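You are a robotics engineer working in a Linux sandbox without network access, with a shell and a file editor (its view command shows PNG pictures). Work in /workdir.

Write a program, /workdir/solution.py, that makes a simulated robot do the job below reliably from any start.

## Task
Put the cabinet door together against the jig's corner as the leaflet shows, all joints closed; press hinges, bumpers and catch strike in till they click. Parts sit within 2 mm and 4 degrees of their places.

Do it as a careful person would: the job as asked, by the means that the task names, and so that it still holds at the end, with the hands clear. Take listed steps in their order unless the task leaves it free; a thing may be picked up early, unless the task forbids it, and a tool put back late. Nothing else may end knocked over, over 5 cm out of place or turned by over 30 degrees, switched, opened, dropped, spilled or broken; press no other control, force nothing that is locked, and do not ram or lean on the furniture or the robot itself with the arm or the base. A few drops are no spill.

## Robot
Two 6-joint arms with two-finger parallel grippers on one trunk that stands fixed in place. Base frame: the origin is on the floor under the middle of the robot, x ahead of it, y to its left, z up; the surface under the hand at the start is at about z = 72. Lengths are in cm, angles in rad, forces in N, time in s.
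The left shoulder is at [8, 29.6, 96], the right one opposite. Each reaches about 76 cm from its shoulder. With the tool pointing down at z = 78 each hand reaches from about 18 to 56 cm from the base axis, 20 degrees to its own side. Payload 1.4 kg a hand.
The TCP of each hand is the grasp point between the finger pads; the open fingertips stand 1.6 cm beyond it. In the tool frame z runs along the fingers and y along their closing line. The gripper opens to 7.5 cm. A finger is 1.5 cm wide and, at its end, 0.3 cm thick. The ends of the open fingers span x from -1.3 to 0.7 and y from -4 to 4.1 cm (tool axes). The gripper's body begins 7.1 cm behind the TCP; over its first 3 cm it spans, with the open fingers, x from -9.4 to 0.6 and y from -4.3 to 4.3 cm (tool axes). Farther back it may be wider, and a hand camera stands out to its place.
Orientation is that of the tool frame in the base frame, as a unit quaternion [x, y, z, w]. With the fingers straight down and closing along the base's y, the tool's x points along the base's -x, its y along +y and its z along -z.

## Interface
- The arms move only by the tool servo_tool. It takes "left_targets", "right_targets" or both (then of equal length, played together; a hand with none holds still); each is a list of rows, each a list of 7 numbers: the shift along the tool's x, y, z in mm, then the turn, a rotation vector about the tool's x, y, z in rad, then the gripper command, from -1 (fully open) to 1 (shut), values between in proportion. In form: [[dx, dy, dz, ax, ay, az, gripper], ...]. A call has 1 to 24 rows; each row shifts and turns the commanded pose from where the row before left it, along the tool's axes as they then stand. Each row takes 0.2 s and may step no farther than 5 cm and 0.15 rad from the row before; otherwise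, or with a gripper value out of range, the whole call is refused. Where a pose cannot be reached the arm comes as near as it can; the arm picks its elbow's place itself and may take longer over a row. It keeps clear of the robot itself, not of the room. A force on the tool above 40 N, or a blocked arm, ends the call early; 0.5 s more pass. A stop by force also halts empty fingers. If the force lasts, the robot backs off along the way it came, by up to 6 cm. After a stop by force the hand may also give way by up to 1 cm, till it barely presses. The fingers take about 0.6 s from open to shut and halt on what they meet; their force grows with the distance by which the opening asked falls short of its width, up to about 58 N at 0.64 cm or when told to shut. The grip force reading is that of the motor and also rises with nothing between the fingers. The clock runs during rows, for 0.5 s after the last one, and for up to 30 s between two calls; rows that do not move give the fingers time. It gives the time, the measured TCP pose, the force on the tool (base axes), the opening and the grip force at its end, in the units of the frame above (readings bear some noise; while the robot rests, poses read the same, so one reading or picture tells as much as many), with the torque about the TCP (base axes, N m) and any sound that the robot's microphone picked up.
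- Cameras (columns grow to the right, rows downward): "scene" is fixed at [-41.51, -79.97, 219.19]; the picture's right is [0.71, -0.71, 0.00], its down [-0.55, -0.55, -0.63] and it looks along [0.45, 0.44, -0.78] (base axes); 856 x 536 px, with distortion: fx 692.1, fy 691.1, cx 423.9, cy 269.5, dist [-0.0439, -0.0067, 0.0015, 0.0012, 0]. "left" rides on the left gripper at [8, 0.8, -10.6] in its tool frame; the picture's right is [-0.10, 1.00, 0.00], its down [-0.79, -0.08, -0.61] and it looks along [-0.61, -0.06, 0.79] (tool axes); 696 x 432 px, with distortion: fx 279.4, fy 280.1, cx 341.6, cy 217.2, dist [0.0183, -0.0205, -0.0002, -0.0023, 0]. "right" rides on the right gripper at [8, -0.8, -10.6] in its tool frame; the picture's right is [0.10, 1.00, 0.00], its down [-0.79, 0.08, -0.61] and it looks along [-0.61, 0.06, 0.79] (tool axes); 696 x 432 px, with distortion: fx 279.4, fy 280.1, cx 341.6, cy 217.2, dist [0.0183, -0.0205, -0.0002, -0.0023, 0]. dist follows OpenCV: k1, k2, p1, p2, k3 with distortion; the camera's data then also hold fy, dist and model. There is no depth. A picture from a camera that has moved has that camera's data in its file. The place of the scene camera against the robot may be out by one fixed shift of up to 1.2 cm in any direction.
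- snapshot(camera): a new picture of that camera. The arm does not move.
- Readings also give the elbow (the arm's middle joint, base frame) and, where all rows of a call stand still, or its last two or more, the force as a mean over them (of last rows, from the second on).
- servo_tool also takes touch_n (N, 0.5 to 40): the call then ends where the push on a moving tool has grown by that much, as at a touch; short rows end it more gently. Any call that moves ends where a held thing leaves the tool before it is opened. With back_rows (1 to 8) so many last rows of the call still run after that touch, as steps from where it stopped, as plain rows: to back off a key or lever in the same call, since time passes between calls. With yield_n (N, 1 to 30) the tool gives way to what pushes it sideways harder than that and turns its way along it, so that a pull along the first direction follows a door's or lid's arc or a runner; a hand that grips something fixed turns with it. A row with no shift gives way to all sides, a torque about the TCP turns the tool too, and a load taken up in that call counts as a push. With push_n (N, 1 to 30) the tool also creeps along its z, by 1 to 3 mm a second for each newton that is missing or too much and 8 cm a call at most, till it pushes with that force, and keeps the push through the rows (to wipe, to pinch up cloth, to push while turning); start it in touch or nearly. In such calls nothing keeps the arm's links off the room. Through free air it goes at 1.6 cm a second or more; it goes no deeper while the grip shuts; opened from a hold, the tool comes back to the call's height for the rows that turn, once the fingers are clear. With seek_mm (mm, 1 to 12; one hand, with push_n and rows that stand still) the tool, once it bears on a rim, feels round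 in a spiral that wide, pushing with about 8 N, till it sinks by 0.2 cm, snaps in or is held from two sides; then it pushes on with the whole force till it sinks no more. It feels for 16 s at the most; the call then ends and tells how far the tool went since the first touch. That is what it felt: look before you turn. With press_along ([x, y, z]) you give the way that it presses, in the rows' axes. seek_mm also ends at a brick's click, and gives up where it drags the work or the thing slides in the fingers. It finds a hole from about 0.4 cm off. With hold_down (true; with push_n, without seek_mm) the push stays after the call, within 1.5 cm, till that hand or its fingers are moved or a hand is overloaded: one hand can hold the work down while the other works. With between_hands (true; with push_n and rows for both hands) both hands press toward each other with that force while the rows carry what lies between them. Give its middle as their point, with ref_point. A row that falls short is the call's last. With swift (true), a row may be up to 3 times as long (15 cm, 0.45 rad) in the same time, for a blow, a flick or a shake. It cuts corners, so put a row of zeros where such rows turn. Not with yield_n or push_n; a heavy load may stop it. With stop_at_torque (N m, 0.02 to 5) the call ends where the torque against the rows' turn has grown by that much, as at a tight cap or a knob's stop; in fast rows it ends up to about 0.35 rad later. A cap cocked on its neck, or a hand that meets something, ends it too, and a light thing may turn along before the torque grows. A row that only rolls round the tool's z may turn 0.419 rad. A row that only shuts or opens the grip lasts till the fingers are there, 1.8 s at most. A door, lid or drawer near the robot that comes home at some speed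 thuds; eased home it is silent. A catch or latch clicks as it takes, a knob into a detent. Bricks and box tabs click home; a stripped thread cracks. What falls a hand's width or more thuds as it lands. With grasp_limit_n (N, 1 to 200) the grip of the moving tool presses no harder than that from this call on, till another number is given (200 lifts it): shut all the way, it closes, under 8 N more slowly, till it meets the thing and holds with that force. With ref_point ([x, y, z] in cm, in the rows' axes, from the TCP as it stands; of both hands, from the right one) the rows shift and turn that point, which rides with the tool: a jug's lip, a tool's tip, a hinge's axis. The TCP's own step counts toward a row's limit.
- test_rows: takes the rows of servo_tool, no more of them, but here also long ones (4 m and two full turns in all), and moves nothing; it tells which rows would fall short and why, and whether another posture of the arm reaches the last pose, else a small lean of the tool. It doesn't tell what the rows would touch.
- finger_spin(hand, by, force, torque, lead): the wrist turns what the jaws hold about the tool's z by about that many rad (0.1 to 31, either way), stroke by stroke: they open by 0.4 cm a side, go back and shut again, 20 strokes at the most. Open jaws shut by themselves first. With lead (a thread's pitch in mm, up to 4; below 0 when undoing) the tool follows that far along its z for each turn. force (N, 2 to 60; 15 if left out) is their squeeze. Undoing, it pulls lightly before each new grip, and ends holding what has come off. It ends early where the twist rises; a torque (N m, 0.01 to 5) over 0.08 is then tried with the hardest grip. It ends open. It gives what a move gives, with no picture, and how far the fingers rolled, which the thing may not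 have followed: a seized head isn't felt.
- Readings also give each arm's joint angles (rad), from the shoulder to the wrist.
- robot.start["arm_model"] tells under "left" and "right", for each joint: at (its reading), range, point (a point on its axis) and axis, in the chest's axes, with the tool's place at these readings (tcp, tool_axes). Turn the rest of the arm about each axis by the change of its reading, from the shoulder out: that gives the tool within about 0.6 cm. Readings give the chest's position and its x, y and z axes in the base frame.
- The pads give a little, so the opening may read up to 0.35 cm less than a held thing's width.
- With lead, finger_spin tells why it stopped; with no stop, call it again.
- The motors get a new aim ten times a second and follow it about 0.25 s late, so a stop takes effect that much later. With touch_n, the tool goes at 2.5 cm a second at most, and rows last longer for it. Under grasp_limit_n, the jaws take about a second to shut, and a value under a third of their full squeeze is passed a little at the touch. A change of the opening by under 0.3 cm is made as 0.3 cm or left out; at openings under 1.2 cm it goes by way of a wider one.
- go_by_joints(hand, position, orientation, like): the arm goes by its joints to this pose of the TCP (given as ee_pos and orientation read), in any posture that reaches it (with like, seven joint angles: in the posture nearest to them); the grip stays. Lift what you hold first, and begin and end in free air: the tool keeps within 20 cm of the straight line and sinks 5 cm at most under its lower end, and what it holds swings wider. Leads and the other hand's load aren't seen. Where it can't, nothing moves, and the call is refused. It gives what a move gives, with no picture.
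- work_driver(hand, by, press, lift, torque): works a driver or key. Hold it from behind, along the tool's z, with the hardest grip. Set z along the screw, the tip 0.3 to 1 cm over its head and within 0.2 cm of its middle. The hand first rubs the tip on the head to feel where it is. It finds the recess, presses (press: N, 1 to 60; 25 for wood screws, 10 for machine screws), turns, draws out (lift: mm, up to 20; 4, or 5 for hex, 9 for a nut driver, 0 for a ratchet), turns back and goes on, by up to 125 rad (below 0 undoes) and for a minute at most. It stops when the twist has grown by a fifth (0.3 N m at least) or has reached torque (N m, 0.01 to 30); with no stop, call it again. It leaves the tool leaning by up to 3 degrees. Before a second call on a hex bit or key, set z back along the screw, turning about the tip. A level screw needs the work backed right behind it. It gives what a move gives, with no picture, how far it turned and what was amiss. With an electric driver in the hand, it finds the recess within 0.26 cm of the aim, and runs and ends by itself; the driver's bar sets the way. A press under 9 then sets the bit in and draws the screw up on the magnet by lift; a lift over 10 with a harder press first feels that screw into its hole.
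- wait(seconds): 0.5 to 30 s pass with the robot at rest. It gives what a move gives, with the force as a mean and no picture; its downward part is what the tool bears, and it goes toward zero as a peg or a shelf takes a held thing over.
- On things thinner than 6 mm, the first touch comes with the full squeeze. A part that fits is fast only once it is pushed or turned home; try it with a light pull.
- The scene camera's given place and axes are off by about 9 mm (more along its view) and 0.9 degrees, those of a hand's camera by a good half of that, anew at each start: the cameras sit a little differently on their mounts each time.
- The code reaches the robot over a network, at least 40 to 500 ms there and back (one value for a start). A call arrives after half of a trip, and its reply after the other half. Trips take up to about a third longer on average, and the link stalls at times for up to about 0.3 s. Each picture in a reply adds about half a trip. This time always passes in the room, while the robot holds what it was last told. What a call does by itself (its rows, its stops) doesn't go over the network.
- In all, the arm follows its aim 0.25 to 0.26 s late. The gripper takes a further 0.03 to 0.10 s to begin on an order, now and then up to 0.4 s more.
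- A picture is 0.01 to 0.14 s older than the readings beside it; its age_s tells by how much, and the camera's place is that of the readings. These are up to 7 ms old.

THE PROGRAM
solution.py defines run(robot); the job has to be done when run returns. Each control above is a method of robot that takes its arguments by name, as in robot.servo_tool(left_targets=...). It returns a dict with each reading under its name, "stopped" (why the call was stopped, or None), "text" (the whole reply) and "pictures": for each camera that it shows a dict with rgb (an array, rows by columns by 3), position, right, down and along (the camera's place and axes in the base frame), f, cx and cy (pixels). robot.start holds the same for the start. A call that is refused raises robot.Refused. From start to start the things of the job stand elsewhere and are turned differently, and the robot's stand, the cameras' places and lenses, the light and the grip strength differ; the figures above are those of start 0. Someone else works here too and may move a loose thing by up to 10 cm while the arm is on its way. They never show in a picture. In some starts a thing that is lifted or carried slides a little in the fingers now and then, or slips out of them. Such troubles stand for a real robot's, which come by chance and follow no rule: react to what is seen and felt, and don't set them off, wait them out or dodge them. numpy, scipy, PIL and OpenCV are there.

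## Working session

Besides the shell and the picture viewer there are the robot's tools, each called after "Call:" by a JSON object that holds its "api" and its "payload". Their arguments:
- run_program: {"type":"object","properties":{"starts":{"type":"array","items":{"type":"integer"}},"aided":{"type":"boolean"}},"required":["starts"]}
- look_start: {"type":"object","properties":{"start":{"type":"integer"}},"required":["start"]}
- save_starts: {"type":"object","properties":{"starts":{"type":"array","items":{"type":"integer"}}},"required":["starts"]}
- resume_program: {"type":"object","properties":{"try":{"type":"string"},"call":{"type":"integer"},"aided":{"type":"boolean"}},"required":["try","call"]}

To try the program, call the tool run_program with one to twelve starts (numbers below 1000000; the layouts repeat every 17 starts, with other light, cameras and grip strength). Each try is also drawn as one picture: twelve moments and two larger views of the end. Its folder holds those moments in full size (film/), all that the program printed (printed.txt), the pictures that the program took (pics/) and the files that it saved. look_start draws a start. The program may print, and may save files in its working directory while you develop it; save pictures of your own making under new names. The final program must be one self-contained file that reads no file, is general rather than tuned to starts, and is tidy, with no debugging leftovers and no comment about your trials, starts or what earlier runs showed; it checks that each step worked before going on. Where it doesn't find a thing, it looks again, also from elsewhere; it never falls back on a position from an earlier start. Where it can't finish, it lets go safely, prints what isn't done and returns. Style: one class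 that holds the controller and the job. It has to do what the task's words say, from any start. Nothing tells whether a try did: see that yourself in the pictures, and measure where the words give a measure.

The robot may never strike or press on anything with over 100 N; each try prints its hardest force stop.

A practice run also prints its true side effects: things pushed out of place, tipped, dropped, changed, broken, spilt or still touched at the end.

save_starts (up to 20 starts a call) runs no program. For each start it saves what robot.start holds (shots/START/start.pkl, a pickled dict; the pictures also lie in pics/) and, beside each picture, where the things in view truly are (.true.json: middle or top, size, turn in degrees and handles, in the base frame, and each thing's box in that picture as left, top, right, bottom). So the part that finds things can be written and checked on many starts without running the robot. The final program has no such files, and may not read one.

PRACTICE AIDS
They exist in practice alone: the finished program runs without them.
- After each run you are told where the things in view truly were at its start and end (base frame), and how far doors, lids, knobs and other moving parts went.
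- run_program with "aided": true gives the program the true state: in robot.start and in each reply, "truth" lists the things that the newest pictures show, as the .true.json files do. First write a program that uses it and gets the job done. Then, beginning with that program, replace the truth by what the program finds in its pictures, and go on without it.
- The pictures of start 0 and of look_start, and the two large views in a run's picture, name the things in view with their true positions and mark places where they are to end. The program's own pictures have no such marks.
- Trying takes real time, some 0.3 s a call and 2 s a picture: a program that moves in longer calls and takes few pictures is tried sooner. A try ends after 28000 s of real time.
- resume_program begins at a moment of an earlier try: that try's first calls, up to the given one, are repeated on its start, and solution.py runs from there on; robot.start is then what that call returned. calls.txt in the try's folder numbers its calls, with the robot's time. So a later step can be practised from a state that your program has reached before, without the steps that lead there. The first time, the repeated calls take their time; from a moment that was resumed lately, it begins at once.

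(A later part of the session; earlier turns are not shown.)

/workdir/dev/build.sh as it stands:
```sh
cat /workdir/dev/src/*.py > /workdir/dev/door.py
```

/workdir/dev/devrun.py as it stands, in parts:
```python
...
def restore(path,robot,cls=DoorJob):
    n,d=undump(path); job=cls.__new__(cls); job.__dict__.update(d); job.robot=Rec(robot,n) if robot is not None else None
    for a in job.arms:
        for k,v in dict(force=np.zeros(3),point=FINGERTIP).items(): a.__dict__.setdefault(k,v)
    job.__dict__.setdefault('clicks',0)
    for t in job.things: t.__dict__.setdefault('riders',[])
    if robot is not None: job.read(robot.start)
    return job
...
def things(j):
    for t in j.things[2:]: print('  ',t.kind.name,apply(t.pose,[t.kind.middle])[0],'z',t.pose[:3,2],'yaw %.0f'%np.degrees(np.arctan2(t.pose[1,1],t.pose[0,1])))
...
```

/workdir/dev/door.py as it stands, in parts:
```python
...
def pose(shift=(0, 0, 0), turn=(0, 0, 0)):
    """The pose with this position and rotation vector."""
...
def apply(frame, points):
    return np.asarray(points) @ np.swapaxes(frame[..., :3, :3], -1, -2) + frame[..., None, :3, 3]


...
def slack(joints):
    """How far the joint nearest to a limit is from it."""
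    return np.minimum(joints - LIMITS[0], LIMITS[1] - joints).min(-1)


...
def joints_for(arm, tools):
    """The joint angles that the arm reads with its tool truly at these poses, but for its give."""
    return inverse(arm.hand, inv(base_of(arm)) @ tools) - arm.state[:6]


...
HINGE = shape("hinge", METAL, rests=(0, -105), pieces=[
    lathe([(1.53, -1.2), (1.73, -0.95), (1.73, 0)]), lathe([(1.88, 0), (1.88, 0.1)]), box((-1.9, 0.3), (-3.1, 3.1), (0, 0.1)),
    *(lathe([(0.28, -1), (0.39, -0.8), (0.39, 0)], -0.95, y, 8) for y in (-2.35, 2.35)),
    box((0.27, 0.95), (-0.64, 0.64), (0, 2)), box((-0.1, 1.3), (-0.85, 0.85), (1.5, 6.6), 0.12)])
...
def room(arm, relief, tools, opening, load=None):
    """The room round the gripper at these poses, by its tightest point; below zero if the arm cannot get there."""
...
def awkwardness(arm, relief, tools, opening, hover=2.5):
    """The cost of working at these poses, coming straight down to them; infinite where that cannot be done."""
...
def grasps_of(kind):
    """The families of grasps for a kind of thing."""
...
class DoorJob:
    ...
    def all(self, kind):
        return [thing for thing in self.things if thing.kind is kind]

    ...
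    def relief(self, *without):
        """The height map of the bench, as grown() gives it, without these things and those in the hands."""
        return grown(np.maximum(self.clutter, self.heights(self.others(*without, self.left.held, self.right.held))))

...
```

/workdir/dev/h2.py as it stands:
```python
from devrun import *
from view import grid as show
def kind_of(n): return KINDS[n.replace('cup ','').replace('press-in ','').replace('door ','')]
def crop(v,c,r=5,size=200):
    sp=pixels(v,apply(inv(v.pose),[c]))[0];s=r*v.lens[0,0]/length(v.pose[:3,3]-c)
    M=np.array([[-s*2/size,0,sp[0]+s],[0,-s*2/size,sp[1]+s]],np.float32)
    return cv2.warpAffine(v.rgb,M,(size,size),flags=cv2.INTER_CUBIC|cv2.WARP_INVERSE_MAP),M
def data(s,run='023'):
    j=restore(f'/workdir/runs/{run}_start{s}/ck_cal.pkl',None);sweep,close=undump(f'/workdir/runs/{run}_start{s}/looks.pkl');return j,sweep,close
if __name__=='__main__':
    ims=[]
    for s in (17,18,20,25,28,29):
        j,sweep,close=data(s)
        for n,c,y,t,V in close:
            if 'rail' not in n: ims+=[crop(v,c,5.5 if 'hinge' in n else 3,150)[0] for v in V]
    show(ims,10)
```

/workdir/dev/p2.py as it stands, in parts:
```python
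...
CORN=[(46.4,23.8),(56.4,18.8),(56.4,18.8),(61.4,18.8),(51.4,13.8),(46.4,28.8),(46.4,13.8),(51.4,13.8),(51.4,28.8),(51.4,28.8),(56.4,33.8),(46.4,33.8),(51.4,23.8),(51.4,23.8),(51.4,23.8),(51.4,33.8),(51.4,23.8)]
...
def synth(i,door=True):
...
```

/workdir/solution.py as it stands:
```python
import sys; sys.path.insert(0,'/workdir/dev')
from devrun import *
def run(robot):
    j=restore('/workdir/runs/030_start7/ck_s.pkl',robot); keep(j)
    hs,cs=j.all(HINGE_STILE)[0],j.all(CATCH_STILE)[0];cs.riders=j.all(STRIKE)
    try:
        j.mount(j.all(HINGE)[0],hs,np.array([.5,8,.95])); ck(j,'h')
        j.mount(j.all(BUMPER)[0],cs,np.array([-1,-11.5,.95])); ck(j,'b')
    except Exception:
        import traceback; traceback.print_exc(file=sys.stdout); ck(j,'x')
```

```bash
cd /workdir/dev/src; sed -n 236,470p 60_handle*
```

```text
    def touch(self, arm, tool):
        """Lowers the tool till it bears lightly on what it should meet at this pose; returns how much higher that is."""
        self.descend(arm, pose(-0.6 * Z) @ tool, 1.3)
        if arm.tool[2, 3] < tool[2, 3] - 0.35:
            self.move((arm, pose(-1.1 * Z) @ tool), pace=0.4)
        return arm.tool[2, 3] - tool[2, 3]

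    def relax(self, arm):
        """Takes the force off the tool where it is."""
        arm.lead = np.zeros(6)
        self.move((arm, arm.tool))

    def lift(self, arm, height):
        self.move((arm, self.hover(arm, arm.tool, height)), pace=1)

    def pick(self, thing, step):
        """Takes a thing as planned; false if it lies too far from where the plan had it."""
        arm, before, kind = step.arm, thing.pose, thing.kind
        self.set_fingers(step.opening, arm)
        self.travel(arm, self.hover(arm, thing.pose @ step.grasp, 5))
        if not self.confirm(thing, [self.snapshot(arm)]):
            raise RuntimeError(f"the {kind.name} isn't where it was")
        if length(twist_between(before, thing.pose) * np.repeat([1, 2.5], 3)) > 0.7:
            return False
        tool, heights = thing.pose @ step.grasp, apply(thing.pose, kind.points)[:, 2]
        tips = tool[2, 3] + lowest(tool)
        height = min(heights.max() - tips, 1.5) + 0.4
        if kind is BUMPER and tips < heights.min() + 0.6:
            self.descend(arm, tool, height)
            thing.pose = pose(self.touch(arm, pose((heights.min() - tips) * Z) @ tool) * Z) @ thing.pose
            self.note(" ground", thing.pose[2, 3] - before[2, 3])
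            self.confirm(thing, [self.snapshot(arm)])
            tool, height = thing.pose @ step.grasp, 0.6
        self.descend(arm, tool, height)
        self.settle(arm, tool, 0.15)
        off = inv(tool) @ arm.tool
        self.set_fingers(0, arm)
        self.note(" closed", arm.opening, twist_between(tool, arm.tool))
        if abs(arm.opening + 0.1 - step.width) > 0.35:
            self.set_fingers(step.opening, arm)
            raise RuntimeError(f"the fingers missed the {kind.name}")
        arm.held, arm.grasp = thing, step.grasp @ pose(off[:3, 3] * (X + Z), rotvec(off) * Y)
        self.lift(arm, 4)
        self.check_grasp(arm)
        return True

    def check_grasp(self, arm):
        """Measures how the thing lies in the fingers. How far a small one is from the camera cannot be seen."""
        thing, zero = arm.held, np.zeros(3)
        size = length(thing.kind.points).max()
        pivot = 0.08 if size > 2 else 0.05 * (1 - (arm.grasp[2, :3] @ RAY) ** 2)
        freedom = np.array([[*0.3 * np.cross(Y, RAY), *zero], [*min(0.3, size / 50) * RAY, *zero], [*0.03 * Y, *zero],
                            [*zero, *0.005 * X], [*zero, *pivot * Y], [*zero, *0.005 * Z]]) @ np.kron(np.eye(2), arm.tool[:3, :3].T)
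        found = self.confirm(thing, [self.snapshot(arm)], freedom @ carried(apply(arm.tool, [Z])[0], thing.pose[:3, 3]).T)
        arm.grasp = inv(thing.pose) @ arm.tool
        self.note(" in hand", found, arm.opening, arm.grasp[:3, 3])
        if arm.opening < 0.5:
            raise RuntimeError(f"the {thing.kind.name} has slipped out")

    def release(self, arm):
        """Lets go of the held thing where it is, and lifts the hand clear."""
        self.relax(arm)
        thing, arm.held = arm.held, None
        self.set_fingers(arm.opening + 0.7, arm)
        self.lift(arm, np.clip(apply(thing.pose, thing.kind.points)[:, 2].max() - arm.tool[2, 3] + 3, 4, 6))

    def put(self, step):
        arm, thing = step.arm, step.arm.held
        self.travel(arm, self.hover(arm, step.release @ arm.grasp, 3))
        self.check_grasp(arm)
        higher = self.touch(arm, step.release @ arm.grasp)
        self.note(" put", higher, twist_between(step.release, thing.pose))
        self.release(arm)
        thing.pose = nudged(step.release, twist_between(step.release, thing.pose) * [1, 1, 0, 0, 0, 1])

    def fetch(self, thing, goals, penalties):
        """Takes a thing in a grasp that gets it to one of the goals, putting it down on the way as needed."""
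        for _ in range(7):
            step = self.plan(thing, goals, penalties)
            if step is None:
                break
            if self.pick(thing, step):
                if step.last:
                    return step
                self.put(step)
        raise RuntimeError(f"no hand gets the {thing.kind.name} to its place")

    # ------------------------------------------------------------ hardware

    def insert(self, step, stile, seat):
        """Feels the held part into its hole, a point in the stile's frame, by drawing it across toward the jig's corner."""
        arm, thing = step.arm, step.arm.held
        self.travel(arm, self.hover(arm, step.release @ arm.grasp, 3))
        self.check_grasp(arm)
        tip, upright = thing.kind.points[:, 2].min() * Z, pose(turn=rotvec(inv(stile.pose) @ step.release))
        closing = unit((step.release @ arm.grasp)[:3, 1] * (X + Y))
        way, side, _ = turned(Z, np.clip((np.degrees(np.arctan2(closing[0], -closing[1])) + 45) % 180 - 45, 15, 75))[:3, :3].T
        frame, aim = stile.pose, np.zeros(3)

        def tool_at(shift, turn=(0, 0, 0)):
            return pose(shift + aim) @ frame @ pose(seat, turn) @ upright @ pose(-tip) @ arm.grasp

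        def offset():
            return apply(thing.pose, [tip])[0] - apply(frame, [seat])[0]

        self.touch(arm, tool_at(-0.9 * way))
        for attempt, aside in enumerate((0, 0, 0.12, -0.12, 0, 0.22, -0.22, 0.06, -0.06, 0.33, -0.33)):
            view = self.snapshot(arm)
            seen = self.refit(stile, [view], loose(0.4, 0.4, 0.5, 1))
            frame = frame if seen is None else seen
            if attempt == 0:
                thing.pose = pose(-offset()[2] * Z) @ thing.pose
                self.confirm(thing, [view], np.array([[*0.3 * np.cross(closing, Z), 0, 0, 0]]), 0.4)
                arm.grasp = inv(thing.pose) @ arm.tool
            level, start = offset()[2], aside * side - 0.35 * way
            self.note(" at", offset() @ np.array([way, side, Z]).T, "way", way, "turn", np.degrees(rotvec(thing.pose @ inv(frame @ upright))))
            self.relax(arm)
            self.move((arm, pose(0.6 * Z) @ arm.tool, tool_at(start + 0.5 * (side + way) + 1.2 * Z), tool_at(start + 0.5 * Z),
                       tool_at(start - 0.15 * Z)), pace=0.4)
            self.note(" touched", aside, offset() @ np.array([way, side, Z]).T)
            self.move((arm, tool_at(start - 0.3 * Z)), force=0.7 * way - 2 * Z)
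            for drag in (1.3, 2, 3):
                self.move((arm, tool_at(start + drag * 0.45 * way - 0.45 * Z)), pace=0.1, force=drag * way - 2 * Z)
                self.note(" swept", offset() @ np.array([way, side, Z]).T)
                if offset()[2] < level - 0.12 or offset() @ way > 0.25:
                    break
            for wiggle in np.radians([0 * Z, 5 * Z, -5 * Z, 3 * side, -3 * side, 3 * way, -3 * way]):
                if level + 0.42 * tip[2] < offset()[2] < level - 0.12:
                    self.move((arm, tool_at(offset() - aim - 0.5 * Z, wiggle)), pace=0.4, force=0.7 * way - 2.5 * Z)
                    self.note(" wiggled", offset() @ np.array([way, side, Z]).T)
            if offset()[2] < level + 0.42 * tip[2]:
                shift_to(stile, pose(np.minimum(offset(), 0) * (X + Y)) @ stile.pose)
                return
            aim -= 0.5 * (offset() @ side - aside) * side
        raise RuntimeError(f"the {thing.kind.name} doesn't go into its hole")

    def bear_down(self, arm, tool):
        """Presses straight down at a pose, harder and harder till there is a click; true if there was one."""
        before = self.clicks
        for force in (6, 12, 17, 22, 26, 30, 34):
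            free = self.move((arm, tool), force=-force * Z)
            self.note(" press", force, twist_between(tool, arm.tool)[:3], self.reply[f"{arm.hand}_ft_force"])
            if self.clicks > before or not free:
                break
        return self.clicks > before

    def press(self, thing, stile):
        """Presses a bumper or the strike home with the shut fingertips; true if it clicked."""
        top = thing.kind.points[:, 2].max() * Z
        tips = apply(ATTITUDES, finger_points(0, FINGER[:1], np.linspace(0, 1, 5)).reshape(-1, 3))
        weights = np.exp(-4 * (tips[..., 2:] - tips[..., 2:].min(1, keepdims=True)))
        pads = (tips * weights).sum(1) / weights.sum(1) * (X + Y) + np.outer(lowest(ATTITUDES), Z)
        tools, relief = pose(thing.pose[:3, 3] + top - pads) @ ATTITUDES, self.relief(thing)
        levers = length((apply(ATTITUDES, [WRIST + LINKS[4]])[:, 0] - pads)[:, :2])
        costs = [awkwardness(arm, relief, tools, 0) + np.where(room(arm, relief - 9, pose([-1, 0, -5]) @ tools, 0) > 0.3, 0, 9) + levers + 10 * ATTITUDES[:, 2, 1] ** 2 + 3 * arm.parked
                 + np.abs(joints_for(arm, tools) - arm.joints).max(1) for arm in self.arms]
        hand, best = np.unravel_index(np.argmin(costs), np.shape(costs))
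        arm = self.arms[hand]
        self.note(" pressing", arm.hand, ATTITUDES[best][:3, 2], np.min(costs))
        self.travel(arm, self.hover(arm, tools[best], 3))
        self.set_fingers(3, arm)
        views = [self.snapshot(arm)]
        self.confirm(stile, views, loose(0.6, 0.4, 0, 2), 0.8)
        if not self.confirm(thing, views, loose(0.1, 0, 0, 0)):
            raise RuntimeError(f"the {thing.kind.name} isn't in its hole")
        self.set_fingers(0, arm)
        tool = pose(thing.pose[:3, 3] + top - pads[best]) @ ATTITUDES[best]
        self.descend(arm, pose(-0.2 * Z) @ tool, 1)
        clicked = self.bear_down(arm, pose(-0.2 * Z) @ tool)
        self.relax(arm)
        self.lift(arm, 4)
        return clicked

    def mount(self, thing, stile, seat):
        """Puts a piece of hardware into its hole and presses it home."""
        goal, before = stile.pose @ pose(seat), self.clicks
        step = self.fetch(thing, pose([[0, 0, 0 if thing.kind is HINGE else 0.4]]) @ goal, np.zeros(1))
        self.insert(step, stile, seat)
        if thing.kind is HINGE and self.clicks == before:
            self.bear_down(step.arm, pose(-0.2 * Z) @ step.arm.tool)
        self.release(step.arm)
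        thing.pose = stile.pose @ pose(seat)
        stile.riders.append(thing)
        if self.clicks == before:
            self.press(thing, stile)

    # ------------------------------------------------------------ pushing

    def push(self, thing, goal, way, force):
        """Pushes a board along x or y with the shut fingertips, till it stands at its goal against this force."""
        kind, relief, around = thing.kind, self.relief(thing), self.relief()
        along = way @ goal[:3, :3]
        piece = min(kind.pieces, key=lambda piece: (piece @ along).min())
        face = along * (piece @ along).min() - 0.6 * (X + Y - way) @ goal[:3, :3]
        start, end = (apply(frame, [face])[0] for frame in (thing.pose, goal))
        tips = apply(ATTITUDES, gripper_points(0)[0][:176])
        tips[..., 2] += 0.3 - tips[..., 2].min(1, keepdims=True)
        ahead = np.where(tips[..., 2] < apply(thing.pose, piece)[:, 2].max() + 0.1, tips @ way, -9)
        lead, touching = ahead.max(1), ahead > ahead.max(1, keepdims=True) - 0.05
        side = np.cross(Z, way)
        aside = (tips @ side * touching).sum(1) / touching.sum(1)
        width = np.where(touching, tips @ side - aside[:, None], 0).max(1)
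        tools = pose(start * [1, 1, 0] - np.outer(lead, way) - np.outer(aside, side) + np.outer(0.3 - lowest(ATTITUDES), Z)) @ ATTITUDES
        travel = (end - start) @ way
        starts, ends = pose(-0.7 * way) @ tools, pose(travel * way) @ tools
        costs = np.array([awkwardness(arm, around, starts, 0) + awkwardness(arm, relief, pose(-0.8 * way) @ ends, 0, 1) + 2 * arm.parked
                          + np.abs(joints_for(arm, starts) - arm.joints).max(1) / 2 for arm in self.arms])
        costs += 4 * (1 + ATTITUDES[:, 2, 2]) + 2 * (lead - ahead[:, :].max(1, where=tips[..., 2] < 0.7, initial=-9)) * 10 - width
        hand, best = np.unravel_index(costs.argmin(), costs.shape)
        if np.isinf(costs[hand, best]):
            raise RuntimeError(f"no hand can push the {kind.name}")
        arm = self.arms[hand]
        self.set_fingers(0, arm)
        self.travel(arm, self.hover(arm, starts[best], 3))
        self.descend(arm, starts[best], 0.6)
        self.note(" push", kind.name, way, arm.hand, "cost", costs.min().round(1), "tool", ATTITUDES[best][:3, 2], ATTITUDES[best][:3, 0], "travel %.2f" % travel, twist_between(starts[best], arm.tool)[:3])
        self.move((arm, ends[best]), pace=0.5, force=way)
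        self.note(" slid", twist_between(ends[best], arm.tool), self.reply[f"{arm.hand}_ft_force"], self.reply["stopped"])
        self.move((arm, ends[best]), force=force * way)
        self.note(" pushed", twist_between(ends[best], arm.tool), self.reply[f"{arm.hand}_ft_force"], self.reply["stopped"])
        reached = min((arm.tool - tools[best])[:3, 3] @ way, travel)
        shift_to(thing, pose(reached * way) @ thing.pose)
        back = pose(-0.5 * way) @ arm.tool
        self.move((arm, back), pace=1)
        self.move((arm, self.hover(arm, back, 4)), pace=1.5)
        return arm
```

```bash
cd /workdir; ls runs; ls runs/030_start7 | head -50; cat runs/031_start7/printed.txt | head -30; sed -n 1,40p dev/h8.py; sed -n 1,30p dev/h3.py
```

```text
002_start1
003_start14
005_start14
005_start16
005_start26
006_start1
006_start16
007_start0
007_start1
007_start10
007_start11
007_start2
007_start3
007_start4
007_start5
007_start6
007_start7
007_start8
007_start9
008_start16
009_start13
009_start7
010_start7
011_start7
012_start7
013_start7
014_start7
015_start7
016_start7
017_start7
018_start7
019_start7
020_start7
021_start7
022_start7
023_start17
023_start18
023_start20
023_start25
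023_start28
023_start29
024_start20
025_start17
025_start20
025_start25
025_start7
026_start7
027_start7
028_start7
029_start7
030_start7
031_start7
calls.txt
ck_s.pkl
ck_x.pkl
film
film.png
pics
printed.txt
solution.py
view001.pkl
view002.pkl
view003.pkl
view004.pkl
view005.pkl
view006.pkl
view007.pkl
view008.pkl
view009.pkl
view010.pkl
view011.pkl
view012.pkl
view013.pkl
view014.pkl
view015.pkl
[733] plan hinge l inf = inf+2.2+inf+0.0 GOAL [-2.2 -6.   1.9] 1.0 z [ 0.01 -0.04 -1.  ] [-0.97  0.    0.26] cam -0.0 1.0 w 1.7 0.6
Traceback (most recent call last):
  File "solution.py", line 7, in run
    j.mount(j.all(HINGE)[0],hs,np.array([.5,8,.95])); ck(j,'h')
    ~~~~~~~^^^^^^^^^^^^^^^^^^^^^^^^^^^^^^^^^^^^^^^^^
  File "/workdir/dev/door.py", line 1672, in mount
    step = self.fetch(thing, pose([[0, 0, 0 if thing.kind is HINGE else 0.4]]) @ goal, np.zeros(1))
  File "/workdir/dev/door.py", line 1581, in fetch
    raise RuntimeError(f"no hand gets the {thing.kind.name} to its place")
RuntimeError: no hand gets the hinge to its place
CHECKPOINT x call 480 t 736.4
from h3 import *
def door7():
    j=restore('/workdir/runs/022_start7/ck_d.pkl',None);k=restore('/workdir/runs/025_start7/ck_cal.pkl',None)
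    j.wall=k.wall;j.clutter=k.clutter;j.things+=[t for t in k.things if t.kind.rims is None]
    j.all(CATCH_STILE)[0].pose=pose([-20.25,-14,.95]);j.all(HINGE_STILE)[0].pose=pose([-2.75,-14,.95])
    return j
if __name__=='__main__':
    j=door7();things(j)
    for t,g in ((j.all(STRIKE)[0],[-21.25,-14,2.3]),(j.all(BUMPER)[0],[-21.25,-2.5,2.35]),(j.all(BUMPER)[1],[-21.25,-25.5,2.35]),(j.all(HINGE)[0],[-2.25,-6,2.4]),(j.all(HINGE)[1],[-2.25,-22,2.4])):
        t0=time.time();j.plan(t,pose([g]),np.zeros(1));print(time.time()-t0)
    t0=time.time();j.relief();print('relief',time.time()-t0)
from h2 import *
from data import draw
FR={HINGE.name:loose(.6,.3,5,10),BUMPER.name:loose(.5,.1,0,15),STRIKE.name:loose(.5,.1,0,0)}
def drawfit(v,k,f,c,r,size=150):
    im,M=crop(v,c,r,size);Mi=cv2.invertAffineTransform(M)
    e=silhouette(v,k.pieces,inv(v.pose)@f);sp,ok=project(v,apply(f,e[:,0]))
    im=np.clip(im.astype(float)*(70/max(np.median(im),25)),0,255).astype(np.uint8)
    for p in sp[ok]@Mi[:,:2].T+Mi[:,2]: cv2.circle(im,tuple(np.round(p).astype(int)),1,(255,0,0),-1)
    return im
if __name__=='__main__':
  ims=[]
  for s in (17,18,20,25,28,29):
    j,sweep,close=data(s)
    for n,c,y,t,V in close:
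        if 'rail' in n: continue
        k=kind_of(n);lev=0 if -26.5<c[0]<1.5 and c[1]>-30.5 else BENCH;t0=time.time()
        P=proposals(k,V,c[:2]-4,c[:2]+4,lev,j.things,2)
        G=[g@fl for g in P[:1] for fl in [np.eye(4)]]
        f,sc=judged(k,G,V,FR[k.name],.5)
        mid=apply(f,[(k.points.min(0)+k.points.max(0))/2])[0]
        print(s,n,'sc %.2f ov %.2f'%(sc,overlap(k,f,V)),mid-c,'z',f[:3,2],'y %.0f'%np.degrees(np.arctan2(f[1,1],f[0,1])),'truth',y,t,'%.1fs'%(time.time()-t0))
        ims+=[drawfit(v,k,f,c,5.5 if 'hinge' in n else 3) for v in V]
  show(ims,10)
```

Call:
{"api": "look_start", "payload": {"start": 7}}

```text
time: 0.0
left_ee_pos: [31.61, 10.38, 93.9]
left_orientation: [0.002, 1.0, -0.003, -0.001]
left_ft_force: [-0.3, 0.4, -0.1]
left_moment: [0.02, -0.03, 0.04]
left_opening: 7.49
left_finger_force: 0.1
left_joint angles: [0.576, 0.339, 0.0, 1.59, 1.211, 1.566, 0.572]
left_elbow: [15.09, 24.1, 120.9]
right_ee_pos: [31.82, -53.76, 93.9]
right_orientation: [0.002, 1.0, -0.008, 0.0]
right_ft_force: [0.7, 0.4, -0.3]
right_moment: [0.01, -0.03, 0.02]
right_opening: 7.49
right_finger_force: 0.1
right_joint angles: [-0.661, 0.433, 0.0, 1.459, 1.241, 1.583, -0.658]
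right_elbow: [16.31, -37.99, 120.0]
chest position: [-0.01, 0.01, 96.01]
chest axes: [[1.0, -0.0004, 0.0], [0.0004, 1.0, 0.0], [0.0, 0.0, 1.0]]
pictures: runs/032_start7/pics/000_scene.png, runs/032_start7/pics/000_right.png, runs/032_start7/pics/000_left.png
```

View /workdir/runs/032_start7/pics/000_scene.png

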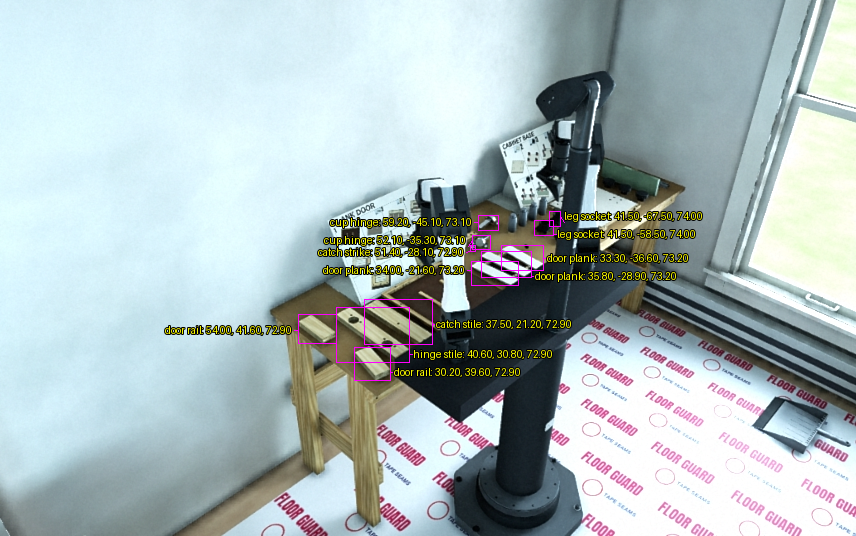

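```bash
cd /workdir/dev; sh build.sh; cat > r1.py <<'EOF'
from h3 import *
j=restore('/workdir/runs/030_start7/ck_s.pkl',None)
things(j)
for t in j.all(HINGE):
    print(t.pose)
    print('lowest',apply(t.pose,HINGE.points)[:,2].min())
    around=j.relief();rel=j.relief(t)
    for tools,c,w in grasps_of(HINGE):
        for a in j.arms:
            T=t.pose@tools
            print(a.hand,w,'reach',(slack(joints_for(a,T))>.04).sum(),'of',len(T),'room',np.sort(room(a,around,T,w+1.1))[-3:],np.sort(room(a,rel,T,w))[-3:])
rel=j.relief()
for g in ([-2.25,-6,1.9],[-2.25,-22,1.9]):
    for tools,c,w in grasps_of(HINGE):
        for a in j.arms:
            T=pose(g)@tools
            r=room(a,rel,T,w+.35)
            print(g,a.hand,w,'reach',(slack(joints_for(a,T))>.04).sum(),'of',len(T),'room',np.sort(r)[-3:],(r>.1).sum(), np.degrees(np.arctan2(T[r>.1,0,2],-T[r>.1,2,2])).round(0)[:40:3])
EOF
python3 r1.py
```

```text
   hinge stile [ -2.75 -14.     0.95] z [0. 0. 1.] yaw 90
   catch stile [-20.25 -14.     0.95] z [0. 0. 1.] yaw 90
   rail [-11.413  -2.544   0.95 ] z [0. 0. 1.] yaw 90
   rail [-11.493 -25.407   0.95 ] z [0. 0. 1.] yaw -91
   plank [-16.035 -13.813   0.92 ] z [0. 0. 1.] yaw 89
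   plank [-11.38  -13.998   0.92 ] z [0. 0. 1.] yaw 90
   plank [ -6.844 -13.889   0.92 ] z [0. 0. 1.] yaw 90
   block [  5.923 -44.461   0.15 ] z [0. 0. 1.] yaw 90
   hinge [  7.705 -58.943   0.387] z [ 0.06   0.953 -0.296] yaw -3
   hinge [  0.438 -49.074   0.598] z [ 0.313 -0.904 -0.29 ] yaw -162
   bumper [-12.853 -58.103   0.035] z [-0.904  0.428  0.   ] yaw 65
   bumper [ 13.606 -45.331  -0.037] z [1.    0.022 0.   ] yaw -89
   catch strike [-20.989 -14.091   2.   ] z [0. 0. 1.] yaw 90
[[  0.001   0.998   0.06    7.543]
 [  0.296  -0.058   0.953 -61.515]
 [  0.955   0.017  -0.296   1.195]
 [  0.      0.      0.      1.   ]]
lowest -0.8286272415328357
left 1.7 reach 0 of 348 room [-1. -1. -1.] [-1. -1. -1.]
right 1.7 reach 0 of 348 room [-1. -1. -1.] [-1. -1. -1.]
left 1.3 reach 0 of 34 room [-1. -1. -1.] [-1. -1. -1.]
right 1.3 reach 7 of 34 room [-0.08  0.    0.  ] [0.34 0.5  0.5 ]
[[  0.038  -0.949   0.313  -0.407]
 [ -0.293  -0.31   -0.904 -46.635]
 [  0.955  -0.057  -0.29    1.392]
 [  0.      0.      0.      1.   ]]
lowest -0.6295538943954431
left 1.7 reach 0 of 348 room [-1. -1. -1.] [-1. -1. -1.]
right 1.7 reach 21 of 348 room [0.25 0.25 0.25] [0.434 0.5   0.5  ]
left 1.3 reach 0 of 34 room [-1. -1. -1.] [-1. -1. -1.]
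right 1.3 reach 9 of 34 room [0. 0. 0.] [0.5 0.5 0.5]
[-2.25, -6, 1.9] left 1.7 reach 69 of 348 room [0.5 0.5 0.5] 49 [ 0.  8.  8. 15. 15. 23. 23. 30. 30. 38. 38. 45. 45. 53.]
[-2.25, -6, 1.9] right 1.7 reach 54 of 348 room [0.5 0.5 0.5] 28 [30. 30. 38. 38. 45. 45. 53. 53. 60. 60.]
[-2.25, -6, 1.9] left 1.3 reach 0 of 34 room [-1. -1. -1.] 0 []
[-2.25, -6, 1.9] right 1.3 reach 0 of 34 room [-1. -1. -1.] 0 []
[-2.25, -22, 1.9] left 1.7 reach 54 of 348 room [0.5 0.5 0.5] 28 [30. 30. 38. 38. 45. 45. 53. 53. 60. 60.]
[-2.25, -22, 1.9] right 1.7 reach 66 of 348 room [0.5 0.5 0.5] 46 [ 8.  8. 15. 15. 23. 23. 30. 30. 38. 38. 45. 45. 53. 53.]
[-2.25, -22, 1.9] left 1.3 reach 0 of 34 room [-1. -1. -1.] 0 []
[-2.25, -22, 1.9] right 1.3 reach 0 of 34 room [-1. -1. -1.] 0 []
```

```bash
cd /workdir/dev; cat > r2.py <<'EOF'
from p2 import *
for i in range(17):
    j=synth(i);print('layout',i,CORN[i])
    for t in j.things:
        if t.kind.rims is None:
            m=apply(t.pose,[t.kind.middle])[0];r=m[:2]+CORN[i]
            out=[]
            around=j.relief();rel=j.relief(t)
            for tools,c,w in grasps_of(t.kind):
                fr=t.pose@t.kind.turns[:max(1,len(t.kind.turns)//2)]
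                T=fr[:,None]@tools
                T=T[np.abs(T[...,2,1])<.3]
                n=[(int((slack(joints_for(a,T))>.04).sum()),int(np.isfinite(awkwardness(a,around,T,w+1.1)).sum())) for a in j.arms] if len(T) else '-'
                out.append(n)
            d=min(np.hypot(r[0]-6,r[1]-30),np.hypot(r[0]-6,r[1]+30))
            print('   %-12s jig %6.1f %6.1f robot %5.1f %6.1f rad %4.1f axis %5.0f'%(t.kind.name,*m[:2],*r,d,np.degrees(np.arctan2(t.pose[1,2],t.pose[0,2]))),'up' if t.pose[2,2]>.9 else '  ','JIG' if -27<m[0]<2 and -31<m[1]<2 else '   ',out)
EOF
python3 r2.py
```

```text
layout 0 (46.4, 23.8)
   catch strike jig    4.0  -60.6 robot  50.4  -36.8 rad 45.0 axis     0 up     [[(0, 0), (2001, 765)]]
   hinge        jig  -16.5  -60.5 robot  29.9  -36.7 rad 24.9 axis   127        [[(46, 0), (110, 6)], [(0, 0), (24, 0)]]
   hinge        jig   15.4  -44.0 robot  61.8  -20.2 rad 56.7 axis    49        [[(0, 0), (0, 0)], [(0, 0), (4, 0)]]
   bumper       jig   -0.1  -37.0 robot  46.3  -13.2 rad 43.7 axis  -134        [[(108, 5), (317, 27)], [(4, 1), (14, 8)]]
   bumper       jig    0.9  -50.0 robot  47.2  -26.2 rad 41.4 axis  -143        [[(0, 0), (336, 75)], [(4, 0), (13, 7)]]
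layout 1 (56.4, 18.8)
   catch strike jig   15.7  -50.0 robot  72.1  -31.2 rad 66.2 axis     0 up     [[(0, 0), (492, 36)]]
   hinge        jig   -2.6  -39.5 robot  53.8  -20.7 rad 48.6 axis     0 up     [[(0, 0), (60, 51)], '-']
   hinge        jig   -1.5  -52.8 robot  54.9  -34.0 rad 49.1 axis   117        [[(0, 0), (125, 35)], [(0, 0), (9, 0)]]
   bumper       jig   -6.9  -63.6 robot  49.5  -44.8 rad 46.0 axis   -98        [[(0, 0), (594, 14)], [(0, 0), (5, 1)]]
   bumper       jig   -5.1  -17.6 robot  51.3    1.2 rad 53.7 axis   -99    JIG [[(305, 0), (285, 0)], [(5, 0), (6, 0)]]
layout 2 (56.4, 18.8)
   catch strike jig   -2.1  -16.1 robot  54.2    2.8 rad 55.4 axis     0 up JIG [[(1047, 0), (825, 0)]]
   hinge        jig   -9.6  -58.8 robot  46.8  -40.0 rad 42.0 axis  -169        [[(0, 0), (60, 27)], [(0, 0), (23, 0)]]
   hinge        jig   -0.4  -41.7 robot  56.0  -22.9 rad 50.6 axis  -118        [[(0, 0), (119, 48)], [(1, 0), (9, 0)]]
   bumper       jig   -6.5  -27.2 robot  49.9   -8.4 rad 49.0 axis    49    JIG [[(144, 0), (207, 0)], [(4, 0), (12, 0)]]
   bumper       jig   17.6  -39.5 robot  74.0  -20.7 rad 68.6 axis  -110        [[(0, 0), (0, 0)], [(0, 0), (4, 0)]]
layout 3 (61.4, 18.8)
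   catch strike jig   12.6  -42.2 robot  74.0  -23.4 rad 68.4 axis     0 up     [[(0, 0), (419, 6)]]
   hinge        jig  -11.1  -59.1 robot  50.2  -40.2 rad 45.4 axis  -177        [[(0, 0), (60, 27)], [(0, 0), (26, 0)]]
   hinge        jig   14.4  -56.6 robot  75.8  -37.8 rad 70.3 axis  -131        [[(0, 0), (0, 0)], [(0, 0), (1, 0)]]
   bumper       jig  -13.8  -22.0 robot  47.6   -3.2 rad 49.6 axis   -30    JIG [[(162, 0), (408, 0)], [(6, 0), (6, 0)]]
   bumper       jig   -2.0  -54.8 robot  59.4  -36.0 rad 53.8 axis   -19        [[(0, 0), (159, 24)], [(0, 0), (8, 2)]]
layout 4 (51.4, 13.8)
   catch strike jig   -9.4  -30.0 robot  42.0  -16.2 rad 38.6 axis     0 up JIG [[(748, 85), (2210, 1036)]]
   hinge        jig  -16.8  -59.6 robot  34.6  -45.8 rad 32.7 axis    -9        [[(0, 0), (30, 19)], [(0, 0), (26, 0)]]
   hinge        jig    7.8  -57.2 robot  59.1  -43.5 rad 54.8 axis   173        [[(0, 0), (57, 21)], [(0, 0), (18, 0)]]
   bumper       jig  -16.6  -22.9 robot  34.8   -9.1 rad 35.7 axis   -39    JIG [[(207, 0), (697, 0)], [(15, 0), (6, 0)]]
   bumper       jig   17.1  -38.4 robot  68.5  -24.6 rad 62.7 axis    31        [[(0, 0), (81, 3)], [(0, 0), (1, 0)]]
layout 5 (46.4, 28.8)
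   hinge        jig    6.2  -59.8 robot  52.6  -30.9 rad 46.7 axis  -176        [[(0, 0), (60, 20)], [(0, 0), (29, 0)]]
   hinge        jig   10.4  -45.0 robot  56.8  -16.2 rad 52.6 axis   109        [[(49, 0), (54, 3)], [(0, 0), (8, 0)]]
   bumper       jig   -5.9  -16.8 robot  40.5   12.1 rad 38.9 axis   111    JIG [[(376, 0), (310, 0)], [(9, 0), (5, 0)]]
   bumper       jig    0.6  -44.9 robot  47.0  -16.1 rad 43.4 axis   -15        [[(84, 6), (256, 71)], [(3, 0), (11, 6)]]
layout 6 (46.4, 13.8)
   catch strike jig  -18.1  -16.1 robot  28.3   -2.2 rad 35.6 axis     0 up JIG [[(2189, 0), (2289, 0)]]
   hinge        jig    7.2  -57.2 robot  53.6  -43.5 rad 49.5 axis    67        [[(0, 0), (54, 40)], [(0, 0), (8, 0)]]
   hinge        jig   13.9  -59.9 robot  60.3  -46.0 rad 56.7 axis   -28        [[(0, 0), (0, 0)], [(0, 0), (0, 0)]]
   bumper       jig    0.1  -51.8 robot  46.5  -38.0 rad 41.3 axis    80        [[(0, 0), (800, 130)], [(0, 0), (6, 4)]]
   bumper       jig   12.1  -35.9 robot  58.5  -22.1 rad 53.1 axis   174        [[(0, 0), (255, 2)], [(0, 0), (8, 0)]]
layout 7 (51.4, 13.8)
   catch strike jig    0.0  -42.0 robot  51.4  -28.2 rad 45.5 axis     0 up     [[(126, 0), (2007, 1029)]]
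   hinge        jig    0.8  -49.1 robot  52.1  -35.3 rad 46.5 axis   -72        [[(0, 0), (22, 18)], [(0, 0), (9, 0)]]
   hinge        jig    7.9  -59.0 robot  59.2  -45.2 rad 55.4 axis    88        [[(0, 0), (11, 2)], [(0, 0), (7, 0)]]
   bumper       jig  -12.6  -58.1 robot  38.8  -44.2 rad 35.7 axis   156        [[(0, 0), (304, 64)], [(0, 0), (16, 8)]]
   bumper       jig   13.9  -45.4 robot  65.3  -31.6 rad 59.4 axis     1        [[(0, 0), (108, 5)], [(0, 0), (0, 0)]]
layout 8 (51.4, 28.8)
   catch strike jig   -8.1  -16.7 robot  43.3   12.1 rad 41.4 axis     0 up JIG [[(2116, 0), (1006, 0)]]
   hinge        jig  -22.5  -61.8 robot  28.9  -33.0 rad 23.2 axis    68        [[(39, 0), (84, 1)], [(1, 0), (12, 0)]]
   hinge        jig   11.6  -51.4 robot  63.0  -22.6 rad 57.5 axis   161        [[(0, 0), (57, 17)], [(0, 0), (16, 0)]]
   bumper       jig   -1.0  -46.2 robot  50.4  -17.4 rad 46.2 axis    47        [[(0, 0), (231, 62)], [(4, 0), (11, 6)]]
   bumper       jig   12.9  -41.0 robot  64.2  -12.2 rad 60.9 axis  -137        [[(0, 0), (243, 11)], [(3, 0), (2, 0)]]
layout 9 (51.4, 28.8)
   catch strike jig   15.9  -49.0 robot  67.3  -20.2 rad 62.1 axis     0 up     [[(0, 0), (621, 126)]]
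   hinge        jig  -11.6  -60.2 robot  39.8  -31.4 rad 33.8 axis     6        [[(0, 0), (26, 0)], [(1, 0), (30, 0)]]
   hinge        jig   11.2  -56.5 robot  62.6  -27.7 rad 56.7 axis   163        [[(0, 0), (58, 18)], [(0, 0), (17, 0)]]
   bumper       jig   -3.6  -11.1 robot  47.8   17.8 rad 43.5 axis    13    JIG [[(252, 0), (63, 0)], [(13, 0), (3, 0)]]
   bumper       jig   16.7  -44.0 robot  68.1  -15.2 rad 63.9 axis    58        [[(0, 0), (46, 0)], [(0, 0), (3, 0)]]
layout 10 (56.4, 33.8)
   catch strike jig    1.8  -41.9 robot  58.1   -8.1 rad 56.6 axis     0 up     [[(564, 65), (994, 400)]]
   hinge        jig   -9.5  -61.9 robot  46.9  -28.1 rad 41.0 axis  -100        [[(0, 0), (122, 5)], [(0, 0), (11, 0)]]
   hinge        jig   10.6  -48.7 robot  67.0  -14.9 rad 62.9 axis   119        [[(1, 0), (0, 0)], [(0, 0), (5, 0)]]
   bumper       jig   -7.6  -25.4 robot  48.8    8.4 rad 48.0 axis    -6    JIG [[(210, 0), (109, 0)], [(14, 0), (5, 0)]]
   bumper       jig    3.4  -56.0 robot  59.8  -22.2 rad 54.4 axis   -14        [[(0, 0), (159, 25)], [(0, 0), (11, 0)]]
layout 11 (46.4, 33.8)
   catch strike jig   -5.2   -7.5 robot  41.1   26.3 rad 35.3 axis     0 up JIG [[(2314, 0), (491, 0)]]
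   hinge        jig    6.1  -53.2 robot  52.5  -19.5 rad 47.7 axis    19        [[(0, 0), (2, 2)], [(2, 0), (16, 0)]]
   hinge        jig   16.5  -46.0 robot  62.9  -12.2 rad 59.7 axis    11        [[(0, 0), (0, 0)], [(0, 0), (0, 0)]]
   bumper       jig   -0.6  -13.1 robot  45.8   20.7 rad 40.8 axis    53    JIG [[(603, 0), (81, 0)], [(6, 0), (0, 0)]]
   bumper       jig   15.4  -53.7 robot  61.8  -19.9 rad 56.8 axis   127        [[(67, 0), (396, 10)], [(0, 0), (4, 0)]]
layout 12 (51.4, 23.8)
   catch strike jig   -7.1  -17.9 robot  44.3    5.9 rad 45.3 axis     0 up JIG [[(2015, 0), (1512, 0)]]
   hinge        jig    9.1  -35.8 robot  60.5  -11.9 rad 57.5 axis   121        [[(52, 0), (0, 0)], [(0, 0), (6, 0)]]
   hinge        jig   10.6  -53.9 robot  62.0  -30.1 rad 56.1 axis    95        [[(0, 0), (0, 0)], [(0, 0), (7, 0)]]
   bumper       jig   -1.0  -54.2 robot  50.4  -30.4 rad 44.5 axis   107        [[(18, 0), (771, 114)], [(0, 0), (5, 3)]]
   bumper       jig   -0.9  -33.0 robot  50.5   -9.2 rad 49.1 axis   -91        [[(90, 3), (696, 130)], [(5, 1), (6, 2)]]
layout 13 (51.4, 23.8)
   catch strike jig   -7.9  -64.2 robot  43.5  -40.5 rad 39.0 axis     0 up     [[(0, 0), (2163, 396)]]
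   hinge        jig    0.0  -43.0 robot  51.4  -19.2 rad 46.7 axis   -67        [[(0, 0), (60, 43)], [(0, 0), (9, 0)]]
   hinge        jig   13.7  -54.5 robot  65.1  -30.7 rad 59.2 axis  -144        [[(0, 0), (58, 2)], [(0, 0), (6, 0)]]
   bumper       jig    4.9  -57.6 robot  56.3  -33.8 rad 50.5 axis    81        [[(0, 0), (450, 90)], [(0, 0), (5, 2)]]
   bumper       jig    9.0  -42.2 robot  60.4  -18.4 rad 55.7 axis    39        [[(0, 0), (135, 17)], [(2, 0), (9, 1)]]
layout 14 (51.4, 23.8)
   catch strike jig    0.4  -45.8 robot  51.8  -21.9 rad 46.5 axis     0 up     [[(379, 0), (1911, 1253)]]
   hinge        jig   12.7  -40.2 robot  64.1  -16.4 rad 59.7 axis   158        [[(26, 0), (56, 7)], [(0, 0), (13, 0)]]
   hinge        jig   14.6  -49.8 robot  66.0  -25.9 rad 60.2 axis   130        [[(0, 0), (52, 7)], [(0, 0), (6, 0)]]
   bumper       jig  -13.0  -14.0 robot  38.4    9.8 rad 38.2 axis   100    JIG [[(478, 0), (189, 0)], [(8, 0), (5, 0)]]
   bumper       jig   -2.4  -18.4 robot  49.0    5.4 rad 49.6 axis    55    JIG [[(464, 0), (145, 0)], [(4, 0), (2, 0)]]
layout 15 (51.4, 33.8)
   catch strike jig   -1.6  -41.1 robot  49.8   -7.4 rad 49.3 axis     0 up     [[(864, 255), (1816, 1185)]]
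   hinge        jig  -15.1  -61.5 robot  36.2  -27.7 rad 30.3 axis   119        [[(50, 6), (133, 39)], [(0, 0), (13, 0)]]
   hinge        jig   15.1  -52.8 robot  66.5  -19.0 rad 61.5 axis  -159        [[(0, 0), (54, 10)], [(0, 0), (0, 0)]]
   bumper       jig  -17.0  -16.9 robot  34.4   16.9 rad 31.3 axis    68    JIG [[(828, 0), (153, 0)], [(6, 0), (0, 0)]]
   bumper       jig    2.6  -35.8 robot  54.0   -2.0 rad 55.6 axis   134        [[(241, 14), (225, 18)], [(0, 0), (5, 1)]]
layout 16 (51.4, 23.8)
   catch strike jig   -7.1  -25.5 robot  44.2   -1.7 rad 47.6 axis     0 up JIG [[(1780, 0), (1897, 0)]]
   hinge        jig   -0.4  -54.4 robot  51.0  -30.6 rad 45.1 axis    31        [[(0, 0), (10, 9)], [(0, 0), (17, 0)]]
   hinge        jig   16.1  -39.2 robot  67.5  -15.4 rad 63.2 axis  -102        [[(0, 0), (5, 0)], [(0, 0), (5, 0)]]
   bumper       jig  -17.1  -60.6 robot  34.3  -36.8 rad 29.2 axis   158        [[(0, 0), (342, 0)], [(0, 0), (16, 0)]]
   bumper       jig   -2.5  -42.4 robot  48.9  -18.6 rad 44.5 axis   139        [[(215, 6), (559, 89)], [(0, 0), (6, 3)]]
```

```bash
cd /workdir/runs; for d in 023_* 025_* 030_* 022_*; do echo $d $(stat -c %y $d/solution.py | cut -c12-19) first $(ls -tr --time-style=full-iso -l $d | sed -n 2p | awk '{print $7}' | cut -c1-8) last $(ls -t --time-style=full-iso -l $d | sed -n 2p | awk '{print $7}'| cut -c1-8) $(tail -1 $d/calls.txt | cut -c1-60); done; nproc; free -m
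```

```text
023_start17 13:56:22 first 00:00:00 last 14:04:52 90 170.0 s snapshot
023_start18 13:56:26 first 00:00:00 last 14:05:14 95 195.5 s snapshot
023_start20 13:55:48 first 00:00:00 last 14:06:35 94 241.8 s snapshot
023_start25 13:55:47 first 00:00:00 last 14:05:51 92 207.4 s snapshot
023_start28 13:55:47 first 00:00:00 last 14:05:38 95 205.0 s snapshot
023_start29 13:55:42 first 00:00:00 last 14:04:09 91 173.4 s snapshot
025_start17 14:38:41 first 00:00:00 last 15:02:36 372 443.8 s wait
025_start20 14:38:41 first 00:00:00 last 15:04:55 309 565.0 s wait
025_start25 14:38:41 first 00:00:00 last 15:00:48 269 431.4 s wait
025_start7 14:38:42 first 00:00:00 last 14:50:44 157 224.0 s wait
030_start7 16:16:05 first 00:00:00 last 16:26:15 568 883.1 s wait
022_start7 13:48:11 first 00:00:00 last 13:52:08 437 668.2 s wait
2
               total        used        free      shared  buff/cache   available
Mem:            3984         356        3400          13         449        3628
Swap:              0           0           0
```

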